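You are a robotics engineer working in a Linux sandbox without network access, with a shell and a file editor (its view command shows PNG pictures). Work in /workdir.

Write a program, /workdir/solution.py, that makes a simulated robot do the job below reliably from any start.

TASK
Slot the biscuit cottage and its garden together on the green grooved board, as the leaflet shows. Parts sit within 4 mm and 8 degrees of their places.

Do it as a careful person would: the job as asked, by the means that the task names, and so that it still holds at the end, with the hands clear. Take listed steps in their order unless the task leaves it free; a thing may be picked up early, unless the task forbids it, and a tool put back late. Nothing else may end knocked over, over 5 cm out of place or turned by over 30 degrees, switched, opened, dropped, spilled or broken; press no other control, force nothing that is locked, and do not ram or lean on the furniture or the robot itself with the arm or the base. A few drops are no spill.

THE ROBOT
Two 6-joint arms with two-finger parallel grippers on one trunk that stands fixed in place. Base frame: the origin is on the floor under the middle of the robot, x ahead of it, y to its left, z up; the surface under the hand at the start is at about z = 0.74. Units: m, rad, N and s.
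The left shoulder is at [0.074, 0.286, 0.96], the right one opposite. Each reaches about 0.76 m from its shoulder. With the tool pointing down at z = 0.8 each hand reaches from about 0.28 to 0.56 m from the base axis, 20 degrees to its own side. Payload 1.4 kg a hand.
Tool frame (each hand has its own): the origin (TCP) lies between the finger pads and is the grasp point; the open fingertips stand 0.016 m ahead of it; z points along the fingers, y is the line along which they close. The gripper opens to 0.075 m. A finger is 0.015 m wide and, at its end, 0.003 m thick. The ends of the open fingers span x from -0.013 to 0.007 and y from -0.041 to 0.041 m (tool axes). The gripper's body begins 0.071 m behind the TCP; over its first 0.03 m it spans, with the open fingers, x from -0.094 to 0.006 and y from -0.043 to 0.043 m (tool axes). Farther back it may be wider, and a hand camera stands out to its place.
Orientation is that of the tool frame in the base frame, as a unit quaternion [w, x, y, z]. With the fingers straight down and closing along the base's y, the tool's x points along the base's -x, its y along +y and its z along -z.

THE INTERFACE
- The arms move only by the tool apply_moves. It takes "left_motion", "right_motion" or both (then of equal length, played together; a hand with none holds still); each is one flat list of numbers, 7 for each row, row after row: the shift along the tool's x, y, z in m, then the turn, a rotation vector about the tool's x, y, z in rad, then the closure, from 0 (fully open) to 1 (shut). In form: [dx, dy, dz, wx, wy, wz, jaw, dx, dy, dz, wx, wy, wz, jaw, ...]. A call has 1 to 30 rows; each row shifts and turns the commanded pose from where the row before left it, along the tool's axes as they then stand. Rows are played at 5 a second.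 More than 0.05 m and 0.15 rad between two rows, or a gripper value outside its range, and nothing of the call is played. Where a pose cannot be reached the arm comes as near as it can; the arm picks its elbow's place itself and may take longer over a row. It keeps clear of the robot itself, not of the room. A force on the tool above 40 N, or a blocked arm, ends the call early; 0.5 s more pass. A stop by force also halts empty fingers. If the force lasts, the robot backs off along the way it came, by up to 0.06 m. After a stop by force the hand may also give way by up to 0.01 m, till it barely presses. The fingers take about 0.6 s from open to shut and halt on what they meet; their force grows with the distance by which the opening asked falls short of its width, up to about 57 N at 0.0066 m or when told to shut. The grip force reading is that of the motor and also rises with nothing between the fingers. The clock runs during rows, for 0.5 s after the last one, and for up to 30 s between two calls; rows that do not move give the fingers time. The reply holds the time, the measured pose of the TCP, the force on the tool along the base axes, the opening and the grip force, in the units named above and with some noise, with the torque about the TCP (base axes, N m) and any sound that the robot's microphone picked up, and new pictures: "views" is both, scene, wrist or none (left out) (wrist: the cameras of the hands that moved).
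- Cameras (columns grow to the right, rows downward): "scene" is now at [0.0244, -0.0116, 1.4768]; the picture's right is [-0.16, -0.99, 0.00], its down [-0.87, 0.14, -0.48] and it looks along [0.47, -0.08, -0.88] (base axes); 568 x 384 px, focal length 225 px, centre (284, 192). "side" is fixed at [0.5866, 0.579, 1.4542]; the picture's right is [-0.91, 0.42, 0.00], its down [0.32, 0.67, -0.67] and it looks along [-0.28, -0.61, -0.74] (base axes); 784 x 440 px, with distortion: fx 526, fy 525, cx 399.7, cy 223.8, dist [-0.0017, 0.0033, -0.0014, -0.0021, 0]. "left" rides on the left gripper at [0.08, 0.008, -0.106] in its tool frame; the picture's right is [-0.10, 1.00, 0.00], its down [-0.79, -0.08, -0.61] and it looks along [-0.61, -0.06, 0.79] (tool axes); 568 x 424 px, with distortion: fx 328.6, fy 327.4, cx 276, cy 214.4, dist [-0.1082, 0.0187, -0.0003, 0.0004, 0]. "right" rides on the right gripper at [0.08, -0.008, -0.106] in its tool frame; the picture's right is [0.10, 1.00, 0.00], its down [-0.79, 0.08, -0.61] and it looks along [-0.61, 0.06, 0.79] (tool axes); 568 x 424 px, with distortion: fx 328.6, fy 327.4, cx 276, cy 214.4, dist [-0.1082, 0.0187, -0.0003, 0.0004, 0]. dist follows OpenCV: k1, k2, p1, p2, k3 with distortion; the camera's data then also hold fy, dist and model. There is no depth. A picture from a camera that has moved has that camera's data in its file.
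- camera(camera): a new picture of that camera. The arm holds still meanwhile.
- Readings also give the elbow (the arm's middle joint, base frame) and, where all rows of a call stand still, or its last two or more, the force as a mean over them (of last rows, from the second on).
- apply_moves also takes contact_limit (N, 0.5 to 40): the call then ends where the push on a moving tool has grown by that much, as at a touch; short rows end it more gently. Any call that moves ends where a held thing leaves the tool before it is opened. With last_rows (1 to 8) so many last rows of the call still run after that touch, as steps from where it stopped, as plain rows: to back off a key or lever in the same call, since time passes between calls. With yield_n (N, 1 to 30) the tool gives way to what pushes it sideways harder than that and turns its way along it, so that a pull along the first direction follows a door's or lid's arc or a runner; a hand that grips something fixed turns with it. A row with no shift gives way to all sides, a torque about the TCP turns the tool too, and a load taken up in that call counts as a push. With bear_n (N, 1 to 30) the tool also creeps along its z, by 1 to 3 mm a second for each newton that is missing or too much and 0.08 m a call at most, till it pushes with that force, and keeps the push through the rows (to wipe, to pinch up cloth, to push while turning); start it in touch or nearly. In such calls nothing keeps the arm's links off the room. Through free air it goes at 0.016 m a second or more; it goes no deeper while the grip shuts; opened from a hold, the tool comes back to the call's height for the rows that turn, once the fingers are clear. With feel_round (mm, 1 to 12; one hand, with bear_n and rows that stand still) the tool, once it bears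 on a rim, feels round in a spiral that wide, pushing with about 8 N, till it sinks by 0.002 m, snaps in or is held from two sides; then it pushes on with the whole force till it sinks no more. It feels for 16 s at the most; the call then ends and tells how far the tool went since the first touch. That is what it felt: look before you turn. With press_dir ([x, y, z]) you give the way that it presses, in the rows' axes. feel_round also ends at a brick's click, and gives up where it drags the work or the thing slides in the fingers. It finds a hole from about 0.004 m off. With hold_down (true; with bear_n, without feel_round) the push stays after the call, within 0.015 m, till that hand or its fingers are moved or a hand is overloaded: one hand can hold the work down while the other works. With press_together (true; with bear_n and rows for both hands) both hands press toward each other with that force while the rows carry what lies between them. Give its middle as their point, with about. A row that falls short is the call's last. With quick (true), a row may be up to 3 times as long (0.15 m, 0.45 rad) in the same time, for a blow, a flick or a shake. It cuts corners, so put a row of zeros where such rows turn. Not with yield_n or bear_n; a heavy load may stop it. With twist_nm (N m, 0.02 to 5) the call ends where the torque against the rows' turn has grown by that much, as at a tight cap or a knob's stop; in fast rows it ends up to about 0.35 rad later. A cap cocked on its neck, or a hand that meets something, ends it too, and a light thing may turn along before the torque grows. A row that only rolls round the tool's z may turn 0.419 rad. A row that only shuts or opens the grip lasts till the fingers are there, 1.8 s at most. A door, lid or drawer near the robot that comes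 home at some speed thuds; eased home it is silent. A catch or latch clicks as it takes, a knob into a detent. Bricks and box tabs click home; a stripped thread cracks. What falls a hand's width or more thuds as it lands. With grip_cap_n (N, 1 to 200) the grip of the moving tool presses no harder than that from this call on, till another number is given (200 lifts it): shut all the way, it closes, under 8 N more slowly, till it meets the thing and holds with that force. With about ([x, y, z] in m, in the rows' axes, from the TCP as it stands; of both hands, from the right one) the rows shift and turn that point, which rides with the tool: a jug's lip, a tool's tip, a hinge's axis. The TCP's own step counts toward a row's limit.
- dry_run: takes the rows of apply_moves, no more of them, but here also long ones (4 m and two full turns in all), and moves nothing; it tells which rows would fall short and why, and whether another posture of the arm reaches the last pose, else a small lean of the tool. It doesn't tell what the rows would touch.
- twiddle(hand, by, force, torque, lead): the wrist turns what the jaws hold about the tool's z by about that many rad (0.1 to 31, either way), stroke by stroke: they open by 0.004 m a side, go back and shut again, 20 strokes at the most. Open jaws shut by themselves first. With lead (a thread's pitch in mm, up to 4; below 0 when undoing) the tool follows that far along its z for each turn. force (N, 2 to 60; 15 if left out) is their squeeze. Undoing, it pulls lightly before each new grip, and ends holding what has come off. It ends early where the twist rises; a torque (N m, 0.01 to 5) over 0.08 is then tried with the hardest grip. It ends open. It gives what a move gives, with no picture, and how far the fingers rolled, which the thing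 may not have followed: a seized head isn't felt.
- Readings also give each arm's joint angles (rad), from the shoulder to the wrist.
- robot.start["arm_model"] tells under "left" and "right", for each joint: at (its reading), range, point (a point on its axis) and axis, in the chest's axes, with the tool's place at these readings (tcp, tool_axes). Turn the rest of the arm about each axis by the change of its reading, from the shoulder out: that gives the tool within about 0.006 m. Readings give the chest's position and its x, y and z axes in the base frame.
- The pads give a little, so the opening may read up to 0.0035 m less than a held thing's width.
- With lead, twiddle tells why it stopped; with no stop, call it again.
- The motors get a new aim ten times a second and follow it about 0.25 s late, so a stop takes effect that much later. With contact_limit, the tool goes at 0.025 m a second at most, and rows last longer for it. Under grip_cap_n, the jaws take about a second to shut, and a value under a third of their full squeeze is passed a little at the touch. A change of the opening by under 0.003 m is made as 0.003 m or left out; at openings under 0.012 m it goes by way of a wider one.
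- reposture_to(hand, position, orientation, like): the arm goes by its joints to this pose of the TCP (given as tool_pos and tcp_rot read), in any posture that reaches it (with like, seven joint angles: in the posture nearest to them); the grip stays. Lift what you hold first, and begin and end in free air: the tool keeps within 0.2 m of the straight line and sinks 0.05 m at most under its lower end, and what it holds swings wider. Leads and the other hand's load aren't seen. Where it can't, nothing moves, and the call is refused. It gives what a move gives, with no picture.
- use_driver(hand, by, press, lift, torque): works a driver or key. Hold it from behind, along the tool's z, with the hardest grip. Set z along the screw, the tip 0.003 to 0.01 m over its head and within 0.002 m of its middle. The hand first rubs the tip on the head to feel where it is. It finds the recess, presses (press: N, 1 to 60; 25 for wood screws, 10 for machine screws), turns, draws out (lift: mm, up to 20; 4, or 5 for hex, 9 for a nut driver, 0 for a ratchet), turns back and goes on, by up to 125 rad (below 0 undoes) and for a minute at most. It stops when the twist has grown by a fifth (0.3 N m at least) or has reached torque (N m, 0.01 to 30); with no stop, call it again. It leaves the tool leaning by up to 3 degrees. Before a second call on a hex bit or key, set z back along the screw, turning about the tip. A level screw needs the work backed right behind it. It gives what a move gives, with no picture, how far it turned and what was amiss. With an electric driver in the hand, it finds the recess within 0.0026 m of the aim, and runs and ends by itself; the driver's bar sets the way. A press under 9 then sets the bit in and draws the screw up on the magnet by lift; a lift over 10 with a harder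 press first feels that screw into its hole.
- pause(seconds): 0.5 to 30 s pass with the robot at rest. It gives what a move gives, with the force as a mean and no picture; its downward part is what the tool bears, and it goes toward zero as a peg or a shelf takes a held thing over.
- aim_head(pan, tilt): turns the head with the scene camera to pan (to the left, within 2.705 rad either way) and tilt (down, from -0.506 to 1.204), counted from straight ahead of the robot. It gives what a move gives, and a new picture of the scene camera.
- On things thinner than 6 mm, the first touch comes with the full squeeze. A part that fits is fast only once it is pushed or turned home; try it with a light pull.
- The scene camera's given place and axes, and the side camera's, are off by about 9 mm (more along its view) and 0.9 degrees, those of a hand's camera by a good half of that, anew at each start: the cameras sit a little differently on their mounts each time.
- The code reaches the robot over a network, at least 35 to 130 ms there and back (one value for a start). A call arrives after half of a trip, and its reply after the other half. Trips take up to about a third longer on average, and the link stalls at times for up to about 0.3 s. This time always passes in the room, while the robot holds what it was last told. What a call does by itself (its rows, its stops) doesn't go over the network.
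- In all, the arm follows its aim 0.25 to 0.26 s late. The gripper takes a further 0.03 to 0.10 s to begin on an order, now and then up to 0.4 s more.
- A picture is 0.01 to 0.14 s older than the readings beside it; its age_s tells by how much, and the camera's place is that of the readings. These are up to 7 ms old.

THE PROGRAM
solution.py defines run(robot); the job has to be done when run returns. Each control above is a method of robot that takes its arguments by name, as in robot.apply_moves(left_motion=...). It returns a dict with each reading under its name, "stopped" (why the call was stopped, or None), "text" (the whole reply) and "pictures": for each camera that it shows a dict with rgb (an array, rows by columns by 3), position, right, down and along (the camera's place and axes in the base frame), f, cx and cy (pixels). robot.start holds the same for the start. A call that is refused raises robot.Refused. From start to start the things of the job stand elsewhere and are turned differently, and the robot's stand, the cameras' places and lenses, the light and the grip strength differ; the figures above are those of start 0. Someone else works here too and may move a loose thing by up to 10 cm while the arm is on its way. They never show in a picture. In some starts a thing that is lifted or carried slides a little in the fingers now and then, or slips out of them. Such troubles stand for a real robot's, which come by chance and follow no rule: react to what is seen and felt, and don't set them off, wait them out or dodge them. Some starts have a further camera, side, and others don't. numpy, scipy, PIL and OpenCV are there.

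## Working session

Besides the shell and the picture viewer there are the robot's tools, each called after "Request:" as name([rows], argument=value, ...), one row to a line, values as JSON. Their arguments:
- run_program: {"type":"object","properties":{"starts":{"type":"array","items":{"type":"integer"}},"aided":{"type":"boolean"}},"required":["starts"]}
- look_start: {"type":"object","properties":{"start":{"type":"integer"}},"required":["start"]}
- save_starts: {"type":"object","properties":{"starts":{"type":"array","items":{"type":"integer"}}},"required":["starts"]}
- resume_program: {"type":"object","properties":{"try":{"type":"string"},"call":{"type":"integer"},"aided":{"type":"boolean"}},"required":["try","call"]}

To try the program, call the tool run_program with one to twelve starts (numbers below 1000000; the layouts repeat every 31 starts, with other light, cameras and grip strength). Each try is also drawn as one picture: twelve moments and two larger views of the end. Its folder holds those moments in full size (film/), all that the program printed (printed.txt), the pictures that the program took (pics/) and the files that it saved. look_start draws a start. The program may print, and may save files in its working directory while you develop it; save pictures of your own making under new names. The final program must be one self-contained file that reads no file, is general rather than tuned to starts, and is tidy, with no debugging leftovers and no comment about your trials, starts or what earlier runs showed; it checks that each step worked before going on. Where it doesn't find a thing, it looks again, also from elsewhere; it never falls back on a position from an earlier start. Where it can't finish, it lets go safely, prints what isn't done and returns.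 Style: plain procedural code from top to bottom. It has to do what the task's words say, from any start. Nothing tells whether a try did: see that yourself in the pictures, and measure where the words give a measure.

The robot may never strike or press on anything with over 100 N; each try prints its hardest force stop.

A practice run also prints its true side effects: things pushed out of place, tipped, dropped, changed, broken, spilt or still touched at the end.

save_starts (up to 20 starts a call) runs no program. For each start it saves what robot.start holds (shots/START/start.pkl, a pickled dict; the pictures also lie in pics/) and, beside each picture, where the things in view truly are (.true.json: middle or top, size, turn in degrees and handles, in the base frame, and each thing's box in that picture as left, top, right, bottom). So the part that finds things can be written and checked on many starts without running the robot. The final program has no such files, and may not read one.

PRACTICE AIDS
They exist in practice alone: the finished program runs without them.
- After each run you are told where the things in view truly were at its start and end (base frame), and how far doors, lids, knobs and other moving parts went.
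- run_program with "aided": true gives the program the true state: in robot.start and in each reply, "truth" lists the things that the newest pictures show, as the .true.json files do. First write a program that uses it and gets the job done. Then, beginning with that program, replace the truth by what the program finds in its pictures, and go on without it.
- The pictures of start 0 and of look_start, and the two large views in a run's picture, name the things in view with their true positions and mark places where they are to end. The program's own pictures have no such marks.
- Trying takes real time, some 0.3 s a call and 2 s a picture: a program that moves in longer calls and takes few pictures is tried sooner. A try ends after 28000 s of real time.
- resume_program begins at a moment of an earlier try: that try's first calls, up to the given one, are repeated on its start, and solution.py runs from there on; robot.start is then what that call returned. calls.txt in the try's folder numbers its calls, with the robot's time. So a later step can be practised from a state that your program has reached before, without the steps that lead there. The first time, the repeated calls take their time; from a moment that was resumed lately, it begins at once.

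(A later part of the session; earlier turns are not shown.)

```bash
cd /workdir && cat src/j_job.py src/k_run.py
```

```text
# ---------------------------------------------------------------- taking and setting parts

IN_HAND = spread(1.5, 0.6, 1.5, 0.6, 2, 0.6)
SLIDES = (spread(4, 0.3, 4, 0.5, 6, 0.5), spread(10, 0.5, 10, 2, 18, 2))
PRESSED = spread(0.7, 0.2, 0.7, 0.4, 4, 0.4)
THIN, PINCH = 12 * MM, 6.85 * MM


def jostle(world, plate):
    """Allows for a loose plate having shifted a little under a part."""
    if plate:
        loosen(world, plate, on_table(0.7, 0.4))


def standoff(world, hand, name, tool, opening):
    """The pose, just clear of the part, from which the fingers slide straight onto it at this tool pose."""
    shoulder, around = shoulder_of(world, hand), surroundings(world, [name])
    part, out = cKDTree(skin_of(bodies_of(world, [name]))), way_out(pose_of(world, name))
    if opening < THIN + 14 * MM:
        out = unit(out - (out @ tool[:3, 1]) * tool[:3, 1])
    options = [(-np.inf, shift(*out * 0.02) @ tool)]
    for way in (out, unit(out - tool[:3, 2]), -tool[:3, 2]):
        room = 12 * MM
        for far in np.arange(0.02, 0.11, 0.01):
            pose = shift(*way * far) @ tool
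            if strain(world, hand, pose) == np.inf:
                break
            joints = joints_for(shoulder, pose)
            room = min(room, arm_gap(world, around, hand, joints, opening))
            clear = min(part.query(skin_of(arm_bodies(shoulder, joints, 0)[:2]))[0].min(), 18 * MM)
            options.append((room + clear - far / 20, pose))
    return max(options, key=lambda option: option[0])[1]


def zero_jaws(world, hand):
    """Shuts the empty fingers in free air, so that they next open by whole millimetres."""
    if park(world, hand):
        set_opening(world, hand, 0)
        play(world, hand, [], grip_cap_n=200)


def squeeze(world, hand, grip, kind):
    """Shuts the fingers gently: to a capped force or, on a biscuit's faces, where a cap is overshot, to a set opening.

    The jaws go by whole steps from where they were last shut and make up any rest with a jerk;
    so that opening lies just over one of these steps."""
    if grip["width"] < THIN:
        set_opening(world, hand, PINCH)
        play(world, hand, [world["aim"][hand]] * 4, grip_cap_n=200)
        return
    set_opening(world, hand, 0)
    for _ in range(4):
        width = world["reading"][hand + "_grip_width"]
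        play(world, hand, [world["aim"][hand]], grip_cap_n=4 if kind == "gumdrop" else 10)
        if width - world["reading"][hand + "_grip_width"] < MM:
            break


def holding(world, hand, grip):
    width, force = (world["reading"][hand + key] for key in ("_grip_width", "_gripper_force"))
    return -5 * MM < width - grip["width"] < 4 * MM and (force > 1.5 or grip["width"] > THIN)


def still_there(world, hand, name):
    """Looks at a thing once more before this hand goes down to it, if need be with the other hand too."""
    return (fits(track(world, look(world, hand), name, NUDGED))
            or watch(world, other(hand), showing(world, name))
            and fits(track(world, look(world, other(hand)), name, NUDGED)))


def take(world, plan):
    """Looks for the part once more, grips it and lifts it out of its seat; True if the hand then holds it."""
    hand, grip, name = plan["hand"], plan["grip"], plan["pick"]["name"]
    kind, group = world["things"][name]["kind"], world["things"][name]["parent"] or name
    opening, tool = opening_for(grip, 8 * MM), plan["pick"]["likeness"] @ grip["tool"]
    if grip["width"] < THIN:
        zero_jaws(world, hand)
    planned = pose_of(world, name) @ tool
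    away = standoff(world, hand, name, planned, opening) @ inv(planned)
    if not travel(world, hand, joints_for(shoulder_of(world, hand), away @ planned), opening):
        return False
    if not still_there(world, hand, group):
        seek(world, group)
        return False
    goal = pose_of(world, name) @ tool
    if np.linalg.norm(to_six(inv(planned) @ goal) * (1, 1, 1, 0.1, 0.1, 0.1)) > 12 * MM:
        return False
    arrived = (reach(world, hand, away @ goal, np.array([3, 1.2, 6]) * MM)
               and reach(world, hand, shift(*away[:3, 3] * 0.35) @ goal, np.array([3, 1.2, 4]) * MM, 2)
               and reach(world, hand, goal, np.array([2, 1, 1.5]) * MM, 3))
    if arrived:
        squeeze(world, hand, grip, kind)
    if not (arrived and holding(world, hand, grip)):
        set_opening(world, hand, opening)
        relax(world, hand)
        reach(world, hand, away @ goal, 6 * MM)
        if not inspect(world, name):
            seek(world, name)
        return False
    out = way_out(pose_of(world, name))
    off = to_six(inv(goal) @ pose_of(world, hand)) * (1, 0, 1, 0, 1, 0)
    world["things"][name].update(parent=hand, local=inv(grip["tool"] @ turn(x=-grip["skew"]) @ from_six(off)), stalls=0)
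    reset_unknowns(world, name, own_axes(world, name, IN_HAND))
    jostle(world, plan["pick"]["parent"])
    reach(world, hand, shift(*out * (plan["pick"]["entry"] + HOVER + 4 * MM)) @ pose_of(world, hand), 4 * MM)
    return True


def target_of(world, seat):
    """The pose in which a part is let go in this seat."""
    return pose_of(world, seat["parent"]) @ seat["local"] @ seat["tilt"] @ seat["likeness"]


def offset_from(world, name, target, way):
    """How high the part is above the target pose, and the most that a point near its foot is aside of it."""
    skin = SKINS[world["things"][name]["kind"]]
    points = skin[skin[:, 2] < 30 * MM][::7]
    off = carry(pose_of(world, name), points) - carry(target, points)
    return (off @ way).mean(), np.linalg.norm(off - np.outer(off @ way, way), axis=1).max()


def line_up(world, hand, name, seat, way):
    """Brings the held part to rest just above its seat, checking each step by camera; True if it is then in line."""
    for _ in range(8):
        height, aside = offset_from(world, name, target_of(world, seat), way)
        if aside < 0.9 * MM and height < seat["entry"] + 8 * MM:
            return True
        hover = shift(*way * np.clip(height - MM, seat["entry"] + 4 * MM, seat["entry"] + 7 * MM))
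        if not glide(world, hand, hover @ target_of(world, seat) @ inv(world["things"][name]["local"])):
            return False
        if seat["parent"]:
            track(world, look(world, hand), seat["parent"])
    return offset_from(world, name, target_of(world, seat), way)[1] < 2.5 * MM


def lower(world, hand, name, seat, way):
    """Feeds the held part in step by step; True once it is down.

    Where slots or holes catch, it is raised and centred, or swayed under a light push. On a groove's rim
    that would only tip it in the fingers."""
    target = target_of(world, seat)
    goal = target @ inv(world["things"][name]["local"])
    height, centrings, sways = offset_from(world, name, target, way)[0], 0, 0
    while height > 1.2 * MM:
        step = min(5.5 * MM, height + 2 * MM)
        if not glide(world, hand, shift(*way * (height - step)) @ goal, 4 * MM):
            return False
        before, (height, aside) = height, offset_from(world, name, target, way)
        push = -way @ pose_of(world, hand)[:3, :3] @ lead_of(world, hand)[:3]
        if before - height < 0.4 * step and push > 6 * MM * slackness(world, hand):
            if height < 3 * MM:
                break
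            if seat["entry"] <= RAIL * MM or sways == 2:
                return False
            if aside > 1.7 * MM and centrings <= sways:
                centrings += 1
                relax(world, hand)
                reach(world, hand, shift(*way * (height + 3 * MM)) @ goal, MM, 3)
            elif aside < 5 * MM:
                sways += 1
                sway(world, hand, target[:3, 0] * (3.5 + sways) * MM, np.cross(way, target[:3, 0]) * 4 * MM)
            else:
                return False
            height = offset_from(world, name, target, way)[0]
    return True


def look_at_held(world, cameras, name, group, slacks):
    """Measures the held part against what it goes into; tells whether the cameras saw the one, and the other."""
    part_seen = group_seen = False
    for camera in cameras:
        view = look(world, camera)
        group_seen |= group is None or fits(track(world, view, group, NUDGED))
        part_seen |= fits(track(world, view, name, () if part_seen else slacks))
    return part_seen, group_seen


def has_stayed(world, name, seat, camera):
    """Checks that a part sits where it was let go; it takes views from three sides to tell that it does not."""
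    kind, local = world["things"][name]["kind"], seat["local"] @ seat["likeness"]
    for needed in (GOOD_SHARE, 0.65, 0.65):
        put(world, name, kind, seat["parent"], local, SETTLED if seat["parent"] else own_axes(world, name, on_table(3, 2)))
        share = confirm(world, look(world, camera), name)
        seated = seat["parent"] is None or sits_at(world, name, pose_of(world, seat["parent"]) @ local)
        if seated and (share or 0) >= needed:
            return True
        unlike = pose_of(world, camera + " camera")[:3, 3]
        camera = next((hand for hand in (other(camera), camera)
                       if watch(world, hand, [name], (0.2, 0.3), (25, 75), unlike)), camera)
    return fits(share) or inspect(world, name) or seek(world, name)


def let_go(world, hand, grip, name, seat, camera):
    """Opens the fingers, draws them clear and looks at the part."""
    opening = opening_for(grip, 4 * MM)
    set_opening(world, hand, opening)
    play(world, hand, [], grip_cap_n=200)
    let_go_at = seat["local"] @ (np.eye(4) if seat["parent"] else seat["tilt"]) @ seat["likeness"]
    put(world, name, world["things"][name]["kind"], seat["parent"], let_go_at, SETTLED)
    jostle(world, seat["parent"])
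    reach(world, hand, standoff(world, hand, name, pose_of(world, hand), opening), 6 * MM, 2)
    has_stayed(world, name, seat, camera)


def sought(seat, stalls):
    """Where to aim after so many stalls on a groove's rim: on a spiral round the place that the cameras give."""
    radius, angle = np.sqrt(stalls % 13) * MM * (seat["entry"] == RAIL * MM), 2.4 * (stalls - 1)
    return dict(seat, tilt=shift(radius * np.cos(angle), 0.8 * radius * np.sin(angle)) @ seat["tilt"]), radius


def needs_new_plan(world, hand, grip, name, seat, way):
    """Whether the held part has slid far in the fingers, or the arm can no longer bring it to the seat."""
    held = world["things"][name]["local"]
    tools = [shift(*way * rise) @ target_of(world, seat) @ inv(held) for rise in (0, seat["entry"] + 4 * MM)]
    return (np.linalg.norm(to_six(held @ grip["tool"]) * (1, 1, 1, 0.06, 0.06, 0.06)) > 12 * MM
            or min(leeway(read_joints(world, hand, tool)) for tool in tools) < 0)


def set_in(world, hand, grip, name, seat):
    """Carries the held part to a seat, feeds it in and lets go once it is seen to be down; False if it never is."""
    group, way = seat["parent"], way_out(pose_of(world, seat["parent"]) @ seat["local"])
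    shoulder, lowest = shoulder_of(world, hand), target_of(world, seat) @ grip["tool"]
    if not travel(world, hand, joints_for(shoulder, shift(*way * (seat["entry"] + HOVER + 3 * MM)) @ lowest)):
        return False
    stroke = arm_bodies(shoulder, joints_for(shoulder, lowest), FULL_OPENING)
    cameras, misses, near = [hand], 0, 4 * MM if group else 9 * MM
    for _ in range(4):
        if not holding(world, hand, grip):
            return False
        unlike = pose_of(world, cameras[0] + " camera")[:3, 3]
        cameras = [other(hand)] * watch(world, other(hand), [name], unlike=unlike, avoid=stroke) + [hand]
        part_seen, group_seen = look_at_held(world, cameras, name, group, SLIDES)
        misses += not group_seen
        if misses == 2:
            seek(world, group)
            return False
        if needs_new_plan(world, hand, grip, name, seat, way):
            return False
        aim, wide = sought(seat, world["things"][name]["stalls"])
        if not (part_seen and group_seen and (line_up(world, hand, name, aim, way) or not group)):
            continue
        down = lower(world, hand, name, aim, way)
        world["things"][name]["stalls"] += not down
        relax(world, hand)
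        jostle(world, group)
        loosen(world, name, own_axes(world, name, PRESSED))
        if holding(world, hand, grip) and (down or offset_from(world, name, target_of(world, seat), way)[0] < near + 2 * MM):
            if not look_at_held(world, cameras[:1], name, group, ())[0]:
                look_at_held(world, cameras, name, group, SLIDES)
            height, aside = offset_from(world, name, target_of(world, seat), way)
            if height < near + 0.5 * MM and aside < near + wide / 2:
                let_go(world, hand, grip, name, seat, cameras[0])
                return True
        rise = seat["entry"] + HOVER + 3 * MM - offset_from(world, name, target_of(world, seat), way)[0]
        reach(world, hand, shift(*way * rise) @ pose_of(world, hand), 4 * MM, 2)
    return False


def station_for_held(world, hand, grip, name, seats):
    return best_station(world, {None: surroundings(world, [name])}, hand,
                        stations(world, hand, grip, world["things"][name]["kind"], seats), opening_for(grip, 4 * MM), np.inf)


def deliver(world, plan):
    """Sets the held part in one of its seats or, failing that, anywhere it can wait; True if it got to its seat.

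    A part that slips from the fingers is looked for in the seat under it, else all over the table."""
    hand, name, seat = plan["hand"], plan["pick"]["name"], plan["place"]
    kind = world["things"][name]["kind"]
    for attempt in range(9):
        if not holding(world, hand, plan["grip"]):
            break
        grip = dict(plan["grip"], tool=inv(world["things"][name]["local"]))
        seats = plan["targets"] if attempt < 4 else waiting_seats(world, kind) if attempt < 7 else dumping_seats(world, name)
        station = station_for_held(world, hand, grip, name, seats)
        seat = station or seat
        if station and set_in(world, hand, grip, name, station):
            return attempt < 4
    if not holding(world, hand, plan["grip"]):
        under = [each for each in (seat, plan["pick"]) if each["parent"] and np.linalg.norm(
            (target_of(world, each) - pose_of(world, name))[:3, 3] * (1, 1, 0.2)) < 0.02]
        if under:
            let_go(world, hand, plan["grip"], name, under[0], other(hand))
        else:
            set_opening(world, hand, opening_for(plan["grip"], 4 * MM))
            relax(world, hand)
            seek(world, name)
    return False


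# ---------------------------------------------------------------- sliding things into reach

RAKE_OPENING = {"board": 2 * MM, "roof": 66 * MM, "gumdrop": 11 * MM}
RAKE_SLACK = {"board": 6 * MM, "roof": 3 * MM, "gumdrop": 6 * MM}
RAKE_LEANS = {"board": range(-30, 31, 15), "roof": range(-30, 31, 15), "gumdrop": range(-50, 51, 10)}
RAKE_TILTS = {"board": (-30, 0, 30), "roof": (0,), "gumdrop": range(-70, 71, 5)}
SLIDE_LENGTHS = {"board": (0.04, 0.08), "roof": (0.05, 0.08), "gumdrop": (0.04, 0.07, 0.11, 0.15, 0.2)}
MOST_DRAWN, AWKWARD, HOPELESS = 0.045, 2.5, 10


def rake_options(kind, axis):
    """Where in a thing's frame the fingertips can slide it along this axis: behind a rail of the board, in a
    roof's two holes, or low down behind a gumdrop. Each option is a tool pose and its cost.

    A gumdrop is best cradled between both tips, side by side."""
    fingers = skin_of([{"pose": shift(y=side * RAKE_OPENING[kind] / 2), "solids": FINGERS[side]} for side in (-1, 1)])
    across, ball = np.cross(UP, axis), kind == "gumdrop"
    for lean, tilt, heading in product(RAKE_LEANS[kind], RAKE_TILTS[kind], (0, 90, 180, 270)):
        tool = (turn(*axis * tilt * DEG) @ turn(*across * lean * DEG)
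                @ turn(z=np.arctan2(axis[1], axis[0]) + heading * DEG) @ DOWN)
        cost, tips = (lean ** 2 + tilt ** 2) * DEG ** 2, carry(tool, fingers)
        floor = tips[:, 2].min()
        tips = tips[tips[:, 2] < floor + {"board": 9, "roof": 1, "gumdrop": 20}[kind] * MM]
        ahead = tips @ axis + ball * np.interp((tips[:, 2] - floor) / MM + 3, *GUMDROP.T[::-1]) * MM
        touch = tips[ahead > ahead.max() - 2 * MM].mean(0)
        middle = touch - tool[:3, 1] * (touch @ tool[:3, 1]) * ball * (heading % 180 == 0)
        front = axis * ahead.max() + across * (middle @ across) + UP * floor
        if kind == "board":
            for rail in SHAPES["board"][1:1 + len(BOARD_GROOVES)]:
                low, high = np.sort(carry(rail["frame"], rail["box"]), 0)
                point = np.clip(-axis, low + 7 * MM * np.abs(across), high - 7 * MM * np.abs(across))
                behind = point + 2.5 * MM * UP - RAKE_SLACK[kind] * axis
                yield shift(*behind - front) @ tool, cost + abs(point @ across) / 0.02 + abs(tilt) / 10
        elif kind == "roof" and abs(tool[0, 1]) > 0.99:
            yield shift(*3 * MM * UP - front) @ tool, cost
        elif ball and touch[2] - floor < 14 * MM and touch @ tool[:3, 2] > 0:
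            for aside in (0, -3, 3):
                behind = (3 * UP + aside * across) * MM - RAKE_SLACK[kind] * axis
                yield shift(*behind - front) @ tool, cost + heading % 180 / 90 + abs(aside) / 4


def above(tool):
    return shift(z=0.014) @ tool @ shift(z=-0.025)


def plan_rake(world, name, axis, distance):
    """Each hand and tool pose, in the thing's frame, with the room to slide it so far along this axis; best first."""
    kind, pose, options = world["things"][name]["kind"], pose_of(world, name), []
    with_it, without_it = surroundings(world, []), surroundings(world, [name, *children(world, name)])
    stroke = [shift(*axis * far) for far in np.arange(distance + RAKE_SLACK[kind], 0, -0.02)]
    for (tool, cost), hand in product(rake_options(kind, axis), HANDS):
        effort = max(strain(world, hand, pose @ each) for each in (tool, stroke[0] @ tool, above(tool)))
        options.append((cost + effort, hand, tool))
    for cost, hand, tool in sorted(options, key=lambda option: option[0]):
        shoulder = shoulder_of(world, hand)
        checks = [(above(tool), with_it, 6 * MM), (tool, without_it if kind == "roof" else with_it, MM)]
        if cost < np.inf and all(arm_gap(world, around, hand, joints_for(shoulder, pose @ each), RAKE_OPENING[kind]) > least
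                                 for each, around, least in checks + [(step @ tool, without_it, 2 * MM) for step in stroke]):
            yield hand, tool


def rake(world, name, axis, distance):
    """Slides a thing along one of its own axes with the fingertips and looks where it went; False if no hand gets there."""
    kind, planned = world["things"][name]["kind"], pose_of(world, name)
    for hand, tool in islice(plan_rake(world, name, axis, distance), 4):
        if travel(world, hand, joints_for(shoulder_of(world, hand), planned @ above(tool)), RAKE_OPENING[kind]):
            break
    else:
        return False
    if not still_there(world, hand, name):
        return seek(world, name)
    pose = pose_of(world, name)
    way, start = pose[:3, :3] @ axis, pose @ tool
    if (np.linalg.norm((pose - planned)[:3, 3]) < 8 * MM and reach(world, hand, shift(z=0.014) @ start, 1.5 * MM)
            and reach(world, hand, start, 1.2 * MM, 2)):
        for far in np.linspace(0, distance + RAKE_SLACK[kind], int(distance / 0.025) + 3)[1:]:
            lag = glide(world, hand, shift(*way * far) @ start, 4 * MM) and far - (pose_of(world, hand) - start)[:3, 3] @ way
            if not lag or lag > 0.025:
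                break
        else:
            play(world, hand, [shift(*way * lag) @ world["aim"][hand]], 4 * MM)
    moved = way * max((pose_of(world, hand) - start)[:3, 3] @ way - RAKE_SLACK[kind], 0)
    relax(world, hand)
    lay_down(world, name, shift(*moved) @ pose)
    for clear in (shift(*0.012 * UP - 4 * MM * way) @ pose_of(world, hand), shift(*moved) @ pose @ above(tool)):
        glide(world, hand, clear)
    found = still_there(world, hand, name) or seek(world, name)
    world["drawn"] += (pose_of(world, name) - pose)[:3, 3] * (name == "board")
    return found


def free_slides(world, name):
    """The straight slides of a thing that bump into nothing and that a hand can do, as axis and distance.

    Those that end most in the open come first."""
    kind, pose, group = world["things"][name]["kind"], pose_of(world, name), [name, *children(world, name)]
    skin, around, slides = skin_of(bodies_of(world, group))[::5], surroundings(world, group), []
    least = min(gap(around, skin, np.zeros(len(skin))) - MM, 4 * MM)
    if kind == "gumdrop":
        axes = [turn(z=angle)[:3, 0] @ pose[:3, :3] for angle in np.arange(0, 360, 5) * DEG]
    else:
        axes = [turn(z=angle)[:3, 0].round() for angle in np.arange(0, 360, 90) * DEG]
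    for number, axis in enumerate(axes):
        for distance in SLIDE_LENGTHS[kind]:
            swept = np.concatenate([skin + pose[:3, :3] @ axis * far for far in np.arange(distance, 0, -0.01)])
            end = carry(pose, axis * distance)
            if end[0] < min(world["front"] + 0.03, pose[0, 3]) or gap(around, swept, np.zeros(len(swept))) < least:
                break
            crowding = max(0.07 - around["things"].query(end)[0], 0) + 2 * max(0.06 - end[1] + world["wall"], 0)
            slides.append((crowding + abs(end[0] - 0.35) / 4 + distance / 6, number, distance))
    possible = cache(lambda number, distance: any(plan_rake(world, name, axes[number], distance)))
    return ((axes[number], distance) for _, number, distance in sorted(slides)
            if possible(number, 0.0) and possible(number, distance))


def hardship(world, kind, sources, targets):
    """The cost of the best move between these seats, up to a limit."""
    plan = plan_move(world, kind, sources, targets)
    return min(plan["cost"], HOPELESS) if plan else HOPELESS


def ease_reach(world, kind, names, place):
    """Slides a part that is hard to pick up, or else the board, to where the hands do better; False if nothing helps."""
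    targets, sources = seats_for(kind, place), seats_of(world, names)
    loose = [name for name in names if kind in RAKE_OPENING and world["things"][name]["parent"] is None]
    picking = hardship(world, kind, sources, sources) if loose else 0
    stuck = picking > DETOUR
    for name in [*loose, "board"] if picking == HOPELESS else loose if stuck else ["board"]:
        thing, options = world["things"][name], []
        home = thing["local"]
        for axis, distance in chain([(UP, 0.0)], islice(free_slides(world, name), 8)):
            thing["local"] = home @ shift(*axis * distance)
            sources = seats_of(world, [name] if name in loose else names)
            hard_end = sources if stuck else targets
            cost = min(hardship(world, kind, sources, targets), hardship(world, kind, hard_end, hard_end) + 2 * DETOUR)
            thing["local"] = home
            drawn = np.linalg.norm(world["drawn"] + home[:3, :3] @ axis * distance) * (name == "board")
            options.append((cost + (0.7 + max(drawn - MOST_DRAWN, 0) / 0.035 if distance else 0), axis, distance))
            if stuck and cost < 1:
                break
        for cost, axis, distance in sorted(options[1:], key=lambda option: option[0]):
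            if cost < options[0][0] and rake(world, name, axis, distance):
                return True
    return False


def return_board(world):
    """Slides the board back to within a few centimetres of where it was, as long as that makes headway."""
    away = np.inf
    while MOST_DRAWN < np.linalg.norm(world["drawn"]) < away - 5 * MM:
        drawn, away = world["drawn"] @ pose_of(world, "board")[:3, :3], np.linalg.norm(world["drawn"])
        axis = -np.sign(drawn) * (np.abs(drawn) == np.abs(drawn).max())
        rake(world, "board", axis, min(abs(drawn @ axis) - 0.02, 0.07))
# ---------------------------------------------------------------- the job

def open_work(world, kind):
    """The places of this kind that are not yet filled, and the parts that are not yet in a place."""
    places, names = [], [name for name, thing in world["things"].items() if thing["kind"] == kind]
    for place in PLACES[kind]:
        there = [name for name in names if world["things"][name]["parent"] == "board"
                 and sits_at(world, name, pose_of(world, "board") @ place)]
        if there:
            names.remove(there[0])
        else:
            places.append(place)
    return places, names


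def build(world, kind):
    """Fills the places of one kind of part; True once all are filled.

    A fallen part comes first, then the place for which something has been slid into reach, then the hardest."""
    world["failed"], eased = [], None
    for _ in range(2 * len(PLACES[kind]) + 10):
        places, names = open_work(world, kind)
        hands_full = any(children(world, hand) for hand in HANDS)
        if not places or hands_full or any(missing(world, name) for name in ["board", *names]):
            break
        mind_wall(world)
        fallen = [name for name in names if has_fallen(world["things"][name])]
        plans = [plan_route(world, kind, fallen[:1] or names, place) for place in places]
        costs = [plan["cost"] if plan else np.inf for plan in plans]
        order = sorted(range(len(places)), key=lambda i: costs[i] if fallen else -np.inf if places[i] is eased else -costs[i])
        if costs[order[0]] > AWKWARD and not fallen and ease_reach(world, kind, names, places[order[0]]):
            eased = places[order[0]]
            continue
        plan = next((plans[i] for i in order if plans[i]), None)
        if plan is None:
            break
        if not (take(world, plan) and deliver(world, plan)):
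            world["failed"].append(plan)
    return not open_work(world, kind)[0]


def review(world):
    """Looks the work over from both sides, and searches for any part that is plainly no longer where it was set."""
    names = [name for name in children(world, "board") if world["things"][name]["kind"] not in COVERED]
    shares, seats = {name: [] for name in names}, seats_of(world, names)
    for hand in HANDS:
        if watch(world, hand, showing(world, "board"), (0.22, 0.3), (40, 70)):
            view = look(world, hand)
            if fits(track(world, view, "board", NUDGED)):
                for name, seen in shares.items():
                    seen += [share for share in [track(world, view, name, UNSETTLED)] if share is not None]
        park(world, hand)
    for (name, seen), seat in zip(shares.items(), seats):
        if not (fits(max(seen, default=None)) and in_place(world, name)):
            has_stayed(world, name, dict(seat, likeness=np.eye(4)), nearest_first(pose_of(world, name)[:3, 3])[0])


def clear_hands(world):
    """Puts down on the table whatever a hand still holds, and draws both hands back."""
    for hand in HANDS:
        for name in children(world, hand):
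            grip = grip_at(inv(world["things"][name]["local"]), world["reading"][hand + "_grip_width"] / MM, 0)
            station = station_for_held(world, hand, grip, name, dumping_seats(world, name))
            if station:
                travel(world, hand, joints_for(shoulder_of(world, hand), shift(z=2 * MM) @ station["tools"][0]))
            world["things"][name].update(parent=None, local=pose_of(world, name))
            set_opening(world, hand, opening_for(grip, 4 * MM))
            play(world, hand, [])
    park_both(world)


def assemble(world):
    """Follows the leaflet step by step, then looks the work over and mends what has come out of place."""
    if not survey(world):
        print("Not done: the board or some of the kit was not found.")
    elif all(build(world, kind) for kind in ORDER):
        return_board(world)
        review(world)
        for kind in ORDER:
            if kind not in COVERED:
                build(world, kind)


def run(robot):
    world = new_world(robot)
    for stage in (assemble, clear_hands):
        try:
            stage(world)
        except robot.Refused as refusal:
            print("The robot refused a call:", refusal)
    for kind in ORDER:
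        if open_work(world, kind)[0]:
            print(f"Not done: {len(open_work(world, kind)[0])} x {kind} not in place.")
```

```bash
cd /workdir && sed -n 56,190p runs/082_start316/calls.txt | awk '{printf "%s:%s:%s  ", $1,$2,substr($4,1,3)}'; echo; ls runs/082_start316/pics/*.png | xargs -n1 basename | tr '\n' ' '; cat devrun.py | head -120
```

```text
56:201.1:app  57:203.9:app  58:204.0:cam  59:205.2:app  60:207.0:app  61:208.5:app  62:209.6:app  63:210.7:app  64:215.0:app  65:216.0:app  66:217.1:app  67:219.3:app  68:222.2:app  69:223.2:app  70:223.3:cam  71:230.6:app  72:230.7:cam  73:232.5:app  74:233.8:app  75:235.8:app  76:237.3:app  77:238.4:app  78:239.3:app  79:243.9:app  80:244.9:app  81:245.9:app  82:248.6:app  83:249.8:app  84:257.5:app  85:262.5:app  86:263.5:app  87:263.6:cam  88:270.5:app  89:270.6:cam  90:277.1:app  91:278.2:app  92:285.2:app  93:286.2:app  94:286.3:cam  95:294.4:app  96:300.3:app  97:300.4:cam  98:307.5:app  99:312.4:app  100:313.4:app  101:313.5:cam  102:321.2:app  103:321.3:cam  104:323.4:app  105:324.8:app  106:325.9:app  107:326.9:app  108:331.3:app  109:332.3:app  110:333.3:app  111:335.5:app  112:344.4:app  113:347.8:app  114:348.8:app  115:348.9:cam  116:354.2:app  117:354.3:cam  118:361.1:app  119:361.2:cam  120:367.7:app  121:367.8:cam  122:374.2:app  123:374.4:cam  124:384.0:app  125:384.1:cam  126:389.6:app  127:389.6:cam  128:400.7:app  129:403.3:app  130:403.4:cam  131:409.8:app  132:409.9:cam  133:420.3:app  134:421.5:app  135:427.2:app  136:433.9:app  137:434.9:app  138:435.0:cam  139:445.2:app  140:449.8:app  141:451.0:app  142:451.1:cam  143:459.6:app  144:460.8:app  145:467.4:app  146:468.5:app  147:468.6:cam  148:469.9:app  149:471.9:app  150:472.9:app  151:474.1:app  152:479.6:app  153:480.8:app  154:480.9:cam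  155:488.6:app  156:489.8:app  157:496.2:app  158:497.2:app  159:497.3:cam  160:503.5:app  161:509.9:app  162:509.9:cam  163:520.0:app  164:524.7:app  165:525.7:app  166:525.8:cam  167:535.6:app  168:535.7:cam  169:537.1:app  170:538.4:app  171:540.4:app  172:541.6:app  173:543.2:app  174:544.2:app  175:545.2:app  176:549.8:app  177:550.8:app  178:551.8:app  179:554.4:app  180:559.6:app  181:560.6:app  182:560.7:cam  183:564.9:app  
000_left.png 000_right.png 000_scene.png 000_side.png 004_scene.png 005_scene.png 008_left.png 011_left.png 013_left.png 016_left.png 018_left.png 025_right.png 028_right.png 031_right.png 034_right.png 038_right.png 042_scene.png 045_right.png 051_left.png 055_right.png 060_left.png 064_left.png 066_left.png 069_right.png 071_right.png 074_right.png 078_left.png 091_right.png 094_right.png 111_right.png 113_right.png 119_right.png 123_left.png 128_right.png 130_left.png 144_right.png 146_scene.png 148_right.png 150_right.png 153_right.png 155_right.png 157_right.png 161_right.png 163_left.png 170_right.png 175_right.png 180_right.png 188_right.png 193_right.png 197_left.png 201_right.png 204_right.png 218_right.png """dev wrapper: logs world snapshots at each picture, and prints what the helpers do"""
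import sys,time,copy,pickle
import core
from core import *
LOG=[];T0=time.time()
def say(*a): print('%4d'%(time.time()-T0),*a,flush=True)
def snap(w): return copy.deepcopy({k:(v.astype('f8') if k=='cov' else v) for k,v in w.items() if k not in('robot','reading','lens')})|{'reading':{k:v for k,v in w['reading'].items() if k not in('pictures','arm_model')}}
def f(x,k=1e3,n=1): return np.round(np.asarray(x,float)*k,n)
def six(x): return '%s %s'%(f(x[:3]),f(x[3:],1/DEG))
class Spy:
    def __init__(s,r): s.r=r;s.start=r.start;s.Refused=r.Refused;s.n=0;s.truth=None
    def __getattr__(s,k):
        def call(**a):
            r=getattr(s.r,k)(**a);s.n+=1;s.last=r
            if r.get('truth'): s.truth=r['truth']
            ex=[l for l in r['text'].split('\n') if 'sound' in l or 'reach' in l or 'leant' in l or 'clear of' in l]
            if r.get('stopped') or ex: say('  !! call',s.n,k,r.get('stopped'),ex)
            return r
        return call
def wrap(name,after):
    g=getattr(core,name)
    def h(*a,**k):
        r=g(*a,**k);after(r,*a,**k);return r
    setattr(core,name,h)
def _look(v,w,c):
    pic=dict(w['robot'].last['pictures'][c]);pic['rgb']=cv2.imencode('.png',pic['rgb'])[1]
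    LOG.append({'world':snap(w),'camera':c,'pic':pic,'call':w['robot'].n,'truth':w['robot'].truth});v['no']=len(LOG)-1
wrap('look',_look)
_track=core.track
def track_(w,v,name,*a,**k):
    b=inv(pose_of(w,v['camera']))@pose_of(w,name);l=w['things'][name]['local'].copy();r=_track(w,v,name,*a,**k)
    say('   pic',v.get('no'),v['camera'][:5],name,None if r is None else round(r,2),'rel',f(np.linalg.norm(to_six(inv(b)@inv(pose_of(w,v['camera']))@pose_of(w,name))[:3])),'own',six(to_six(inv(l)@w['things'][name]['local'])),true_off(w,name) if w['things'][name]['parent'] in('board',*HANDS) else '')
    if 'no' in v: LOG[v['no']]['after']=snap(w)
    return r
core.track=track_
wrap('travel',lambda r,w,h,*a,**k:say('  travel',h,r,f(pose_of(w,h)[:3,3],1,3),'lead',six(core.lead_of(w,h)),'call',w['robot'].n))
def main(robot,body):
    out=sys.stdout;sys.stdout=open('dev.txt','w',buffering=1)
    try: body(Spy(robot))
    except Exception:
        import traceback;traceback.print_exc(file=sys.stdout);traceback.print_exc(file=out)
    finally:
        pickle.dump(LOG,open('log.pkl','wb'));pickle.dump(STEPS,open('steps.pkl','wb'));sys.stdout=out
        pickle.dump([x for h in HANDS for x in [e for e in LOG if e['camera']==h][:1]],open('lens.pkl','wb'))
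def desc(p):
    T=p['grip']['tool'];return '%s %s %s%+d at %s tilt %d cost %.1f to %s %s'%(p['pick']['name'],p['hand'],'face' if p['grip']['width']<.012 else 'edge',round(np.degrees(np.arctan2(T[2,0],-T[2,2]))),f(T[:3,3],n=0),round(to_six(p['place']['tilt'])[3]/DEG),p['cost'],p['place']['parent'],f(p['place']['local'][:2,3],n=0))
_take=core.take
def take_(w,p):
    say('TAKE',desc(p),'call',w['robot'].n);r=_take(w,p);say(' took',r,w['reading'][p['hand']+'_grip_width'],w['reading'][p['hand']+'_gripper_force'],'call',w['robot'].n);return r
core.take=take_
def _set(r,w,h,g,n,seat):
    k=w['things'][n]['kind'];say(' set',r,n,'misfit',f(min(dev_misfit(w,n,q) for q in PLACES[k]),1),'pre',' '.join(TR),'call',w['robot'].n,'t',w['reading']['t']);TR.clear()
_seek=core.seek
def seek_(w,n):
    b=pose_of(w,n)[:3,3];say('SEEK',n,f(b,n=0),'call',w['robot'].n);r=_seek(w,n);say(' sought',r,n,f(pose_of(w,n)[:3,3],n=0));return r
core.seek=seek_
_rake=core.rake
def rake_(w,n,t,d):
    say('RAKE',n,six(to_six(pose_of(w,n))),'way',f(pose_of(w,n)[:2,:3]@t,1,2),f(d),'call',w['robot'].n);r=_rake(w,n,t,d);say(' raked',r,n,six(to_six(pose_of(w,n))));return r
core.rake=rake_
wrap('table_sightings',lambda r,w,v,n,*a:say('   sight',n,[(round(float(s),2),*f(p[:2,3],n=0).tolist()) for s,p in r]))
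wrap('set_in',_set)
_off=core.offset_from;TR=[]
def off_(w,n,t,way):
    r=_off(w,n,t,way);h=w['things'][n]['parent'];e='%.1f/%.1f/%.0f'%(r[0]*1e3,r[1]*1e3,-(pose_of(w,h)[:3,:3]@core.lead_of(w,h)[:3])@way*1e3)
    if not TR or TR[-1]!=e: TR.append(e)
    return r
core.offset_from=off_
def _low(r,*a): say('  lower',r,' '.join(TR));TR.clear()
wrap('lower',_low)
def _lin(r,*a): say('  line',r,' '.join(TR));TR.clear()
wrap('line_up',_lin)
wrap('sway',lambda r,*a:TR.append('W'))
wrap('watch',lambda r,w,h,n,*a,**k:say('  watch',h,r,'dist',f(np.linalg.norm((pose_of(w,h+' camera')-pose_of(w,n[0]))[:3,3]),n=0)))
STEPS=[]
_open=core.open_work
def open_(w,k):
    if not STEPS or STEPS[-1]['call']!=w['robot'].n: STEPS.append({'call':w['robot'].n,'kind':k,'world':snap(w)})
    return _open(w,k)
core.open_work=open_
def restore(robot,run,call):
    import glob
    d=glob.glob(f'/workdir/runs/{run}*/')[0];S=[s for s in pickle.load(open(d+'steps.pkl','rb')) if s['call']==call][0]
    w=S['world'];w.setdefault('drawn',np.zeros(3));w.setdefault('front',.2);w.setdefault('adrift',set());w['robot']=robot;robot.n=call;w['lens']={}
    for h in HANDS:
        q=dict(next(x for x in pickle.load(open(d+'lens.pkl','rb')) if x['camera']==h)['pic']);q['rgb']=cv2.imdecode(q['rgb'],1);w['lens'][h]=make_view(q);LOG.append({'camera':h,'pic':dict(q,rgb=cv2.imencode('.png',q['rgb'])[1]),'world':snap(w)})
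    return w,S['kind']
def true_off(w,name):
    '''true minus estimated place of a part's middle against the board (board axes, mm)'''
    T=w['robot'].truth
    if not T: return ''
    k=w['things'][name]['kind'];B=[t for t in T if 'board' in t['name']];P=[t for t in T if t['name'].startswith(k)]
    if not(B and P) or k not in SKINS or k=='board': return ''
    Bt=shift(*B[0]['centre'][:2],TABLE_Z)@turn(z=B[0]['yaw']*DEG)
    e=carry(inv(pose_of(w,'board'))@pose_of(w,name),(SKINS[k].min(0)+SKINS[k].max(0))/2)
    t=min(P,key=lambda t:np.linalg.norm(carry(inv(Bt),np.array(t['centre']))-e))
    return 'TRUE-EST %s tilt %s/%.0f'%(f(carry(inv(Bt),np.array(t['centre']))-e),t['tilt'],np.degrees(np.arccos(pose_of(w,name)[2,2])))
def _reach(r,w,h,g,*a): say('   reach',r,six(to_six(inv(g)@pose_of(w,h))),'call',w['robot'].n)
wrap('reach',_reach)
def _survey(r,w):
    say('survey',r)
    for n in children(w,None): say('  ',n,six(to_six(pose_of(w,n))))
wrap('survey',_survey)
wrap('build',lambda r,w,k:r or say('FAILED',k))
_review=core.review
def review_(w): say('REVIEW call',w['robot'].n);_review(w)
core.review=review_
def _end(r,w):
    say('END t',w['reading']['t'],'cpu',round(time.process_time()),'open',{k:len(_open(w,k)[0]) for k in ORDER if _open(w,k)[0]})
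    say('  worst',max((min(dev_misfit(w,n,q) for q in PLACES[t['kind']]),n) for n,t in w['things'].items() if t['kind'] in PLACES))
wrap('clear_hands',_end)
def dev_misfit(w,n,q):
    return core.misfit(w,n,pose_of(w,'board')@q)
wrap('measure_room',lambda r,w,v:say('  room wall',f(w['wall'],n=0),'leaflet',f(w['leaflet'],n=0)))
wrap('squeeze',lambda r,w,h,*a:say('   squeezed',f(w['reading'][h+'_grip_width']),w['reading'][h+'_gripper_force']))

PLAYS=open('plays.txt','w',buffering=1) if 'runs' not in __import__('os').listdir('.') else None
def _play(r,w,h,*a,**k):
    if PLAYS:
        R=w['reading'];T=read_pose(R,h);L=core.lead_of(w,h)
```

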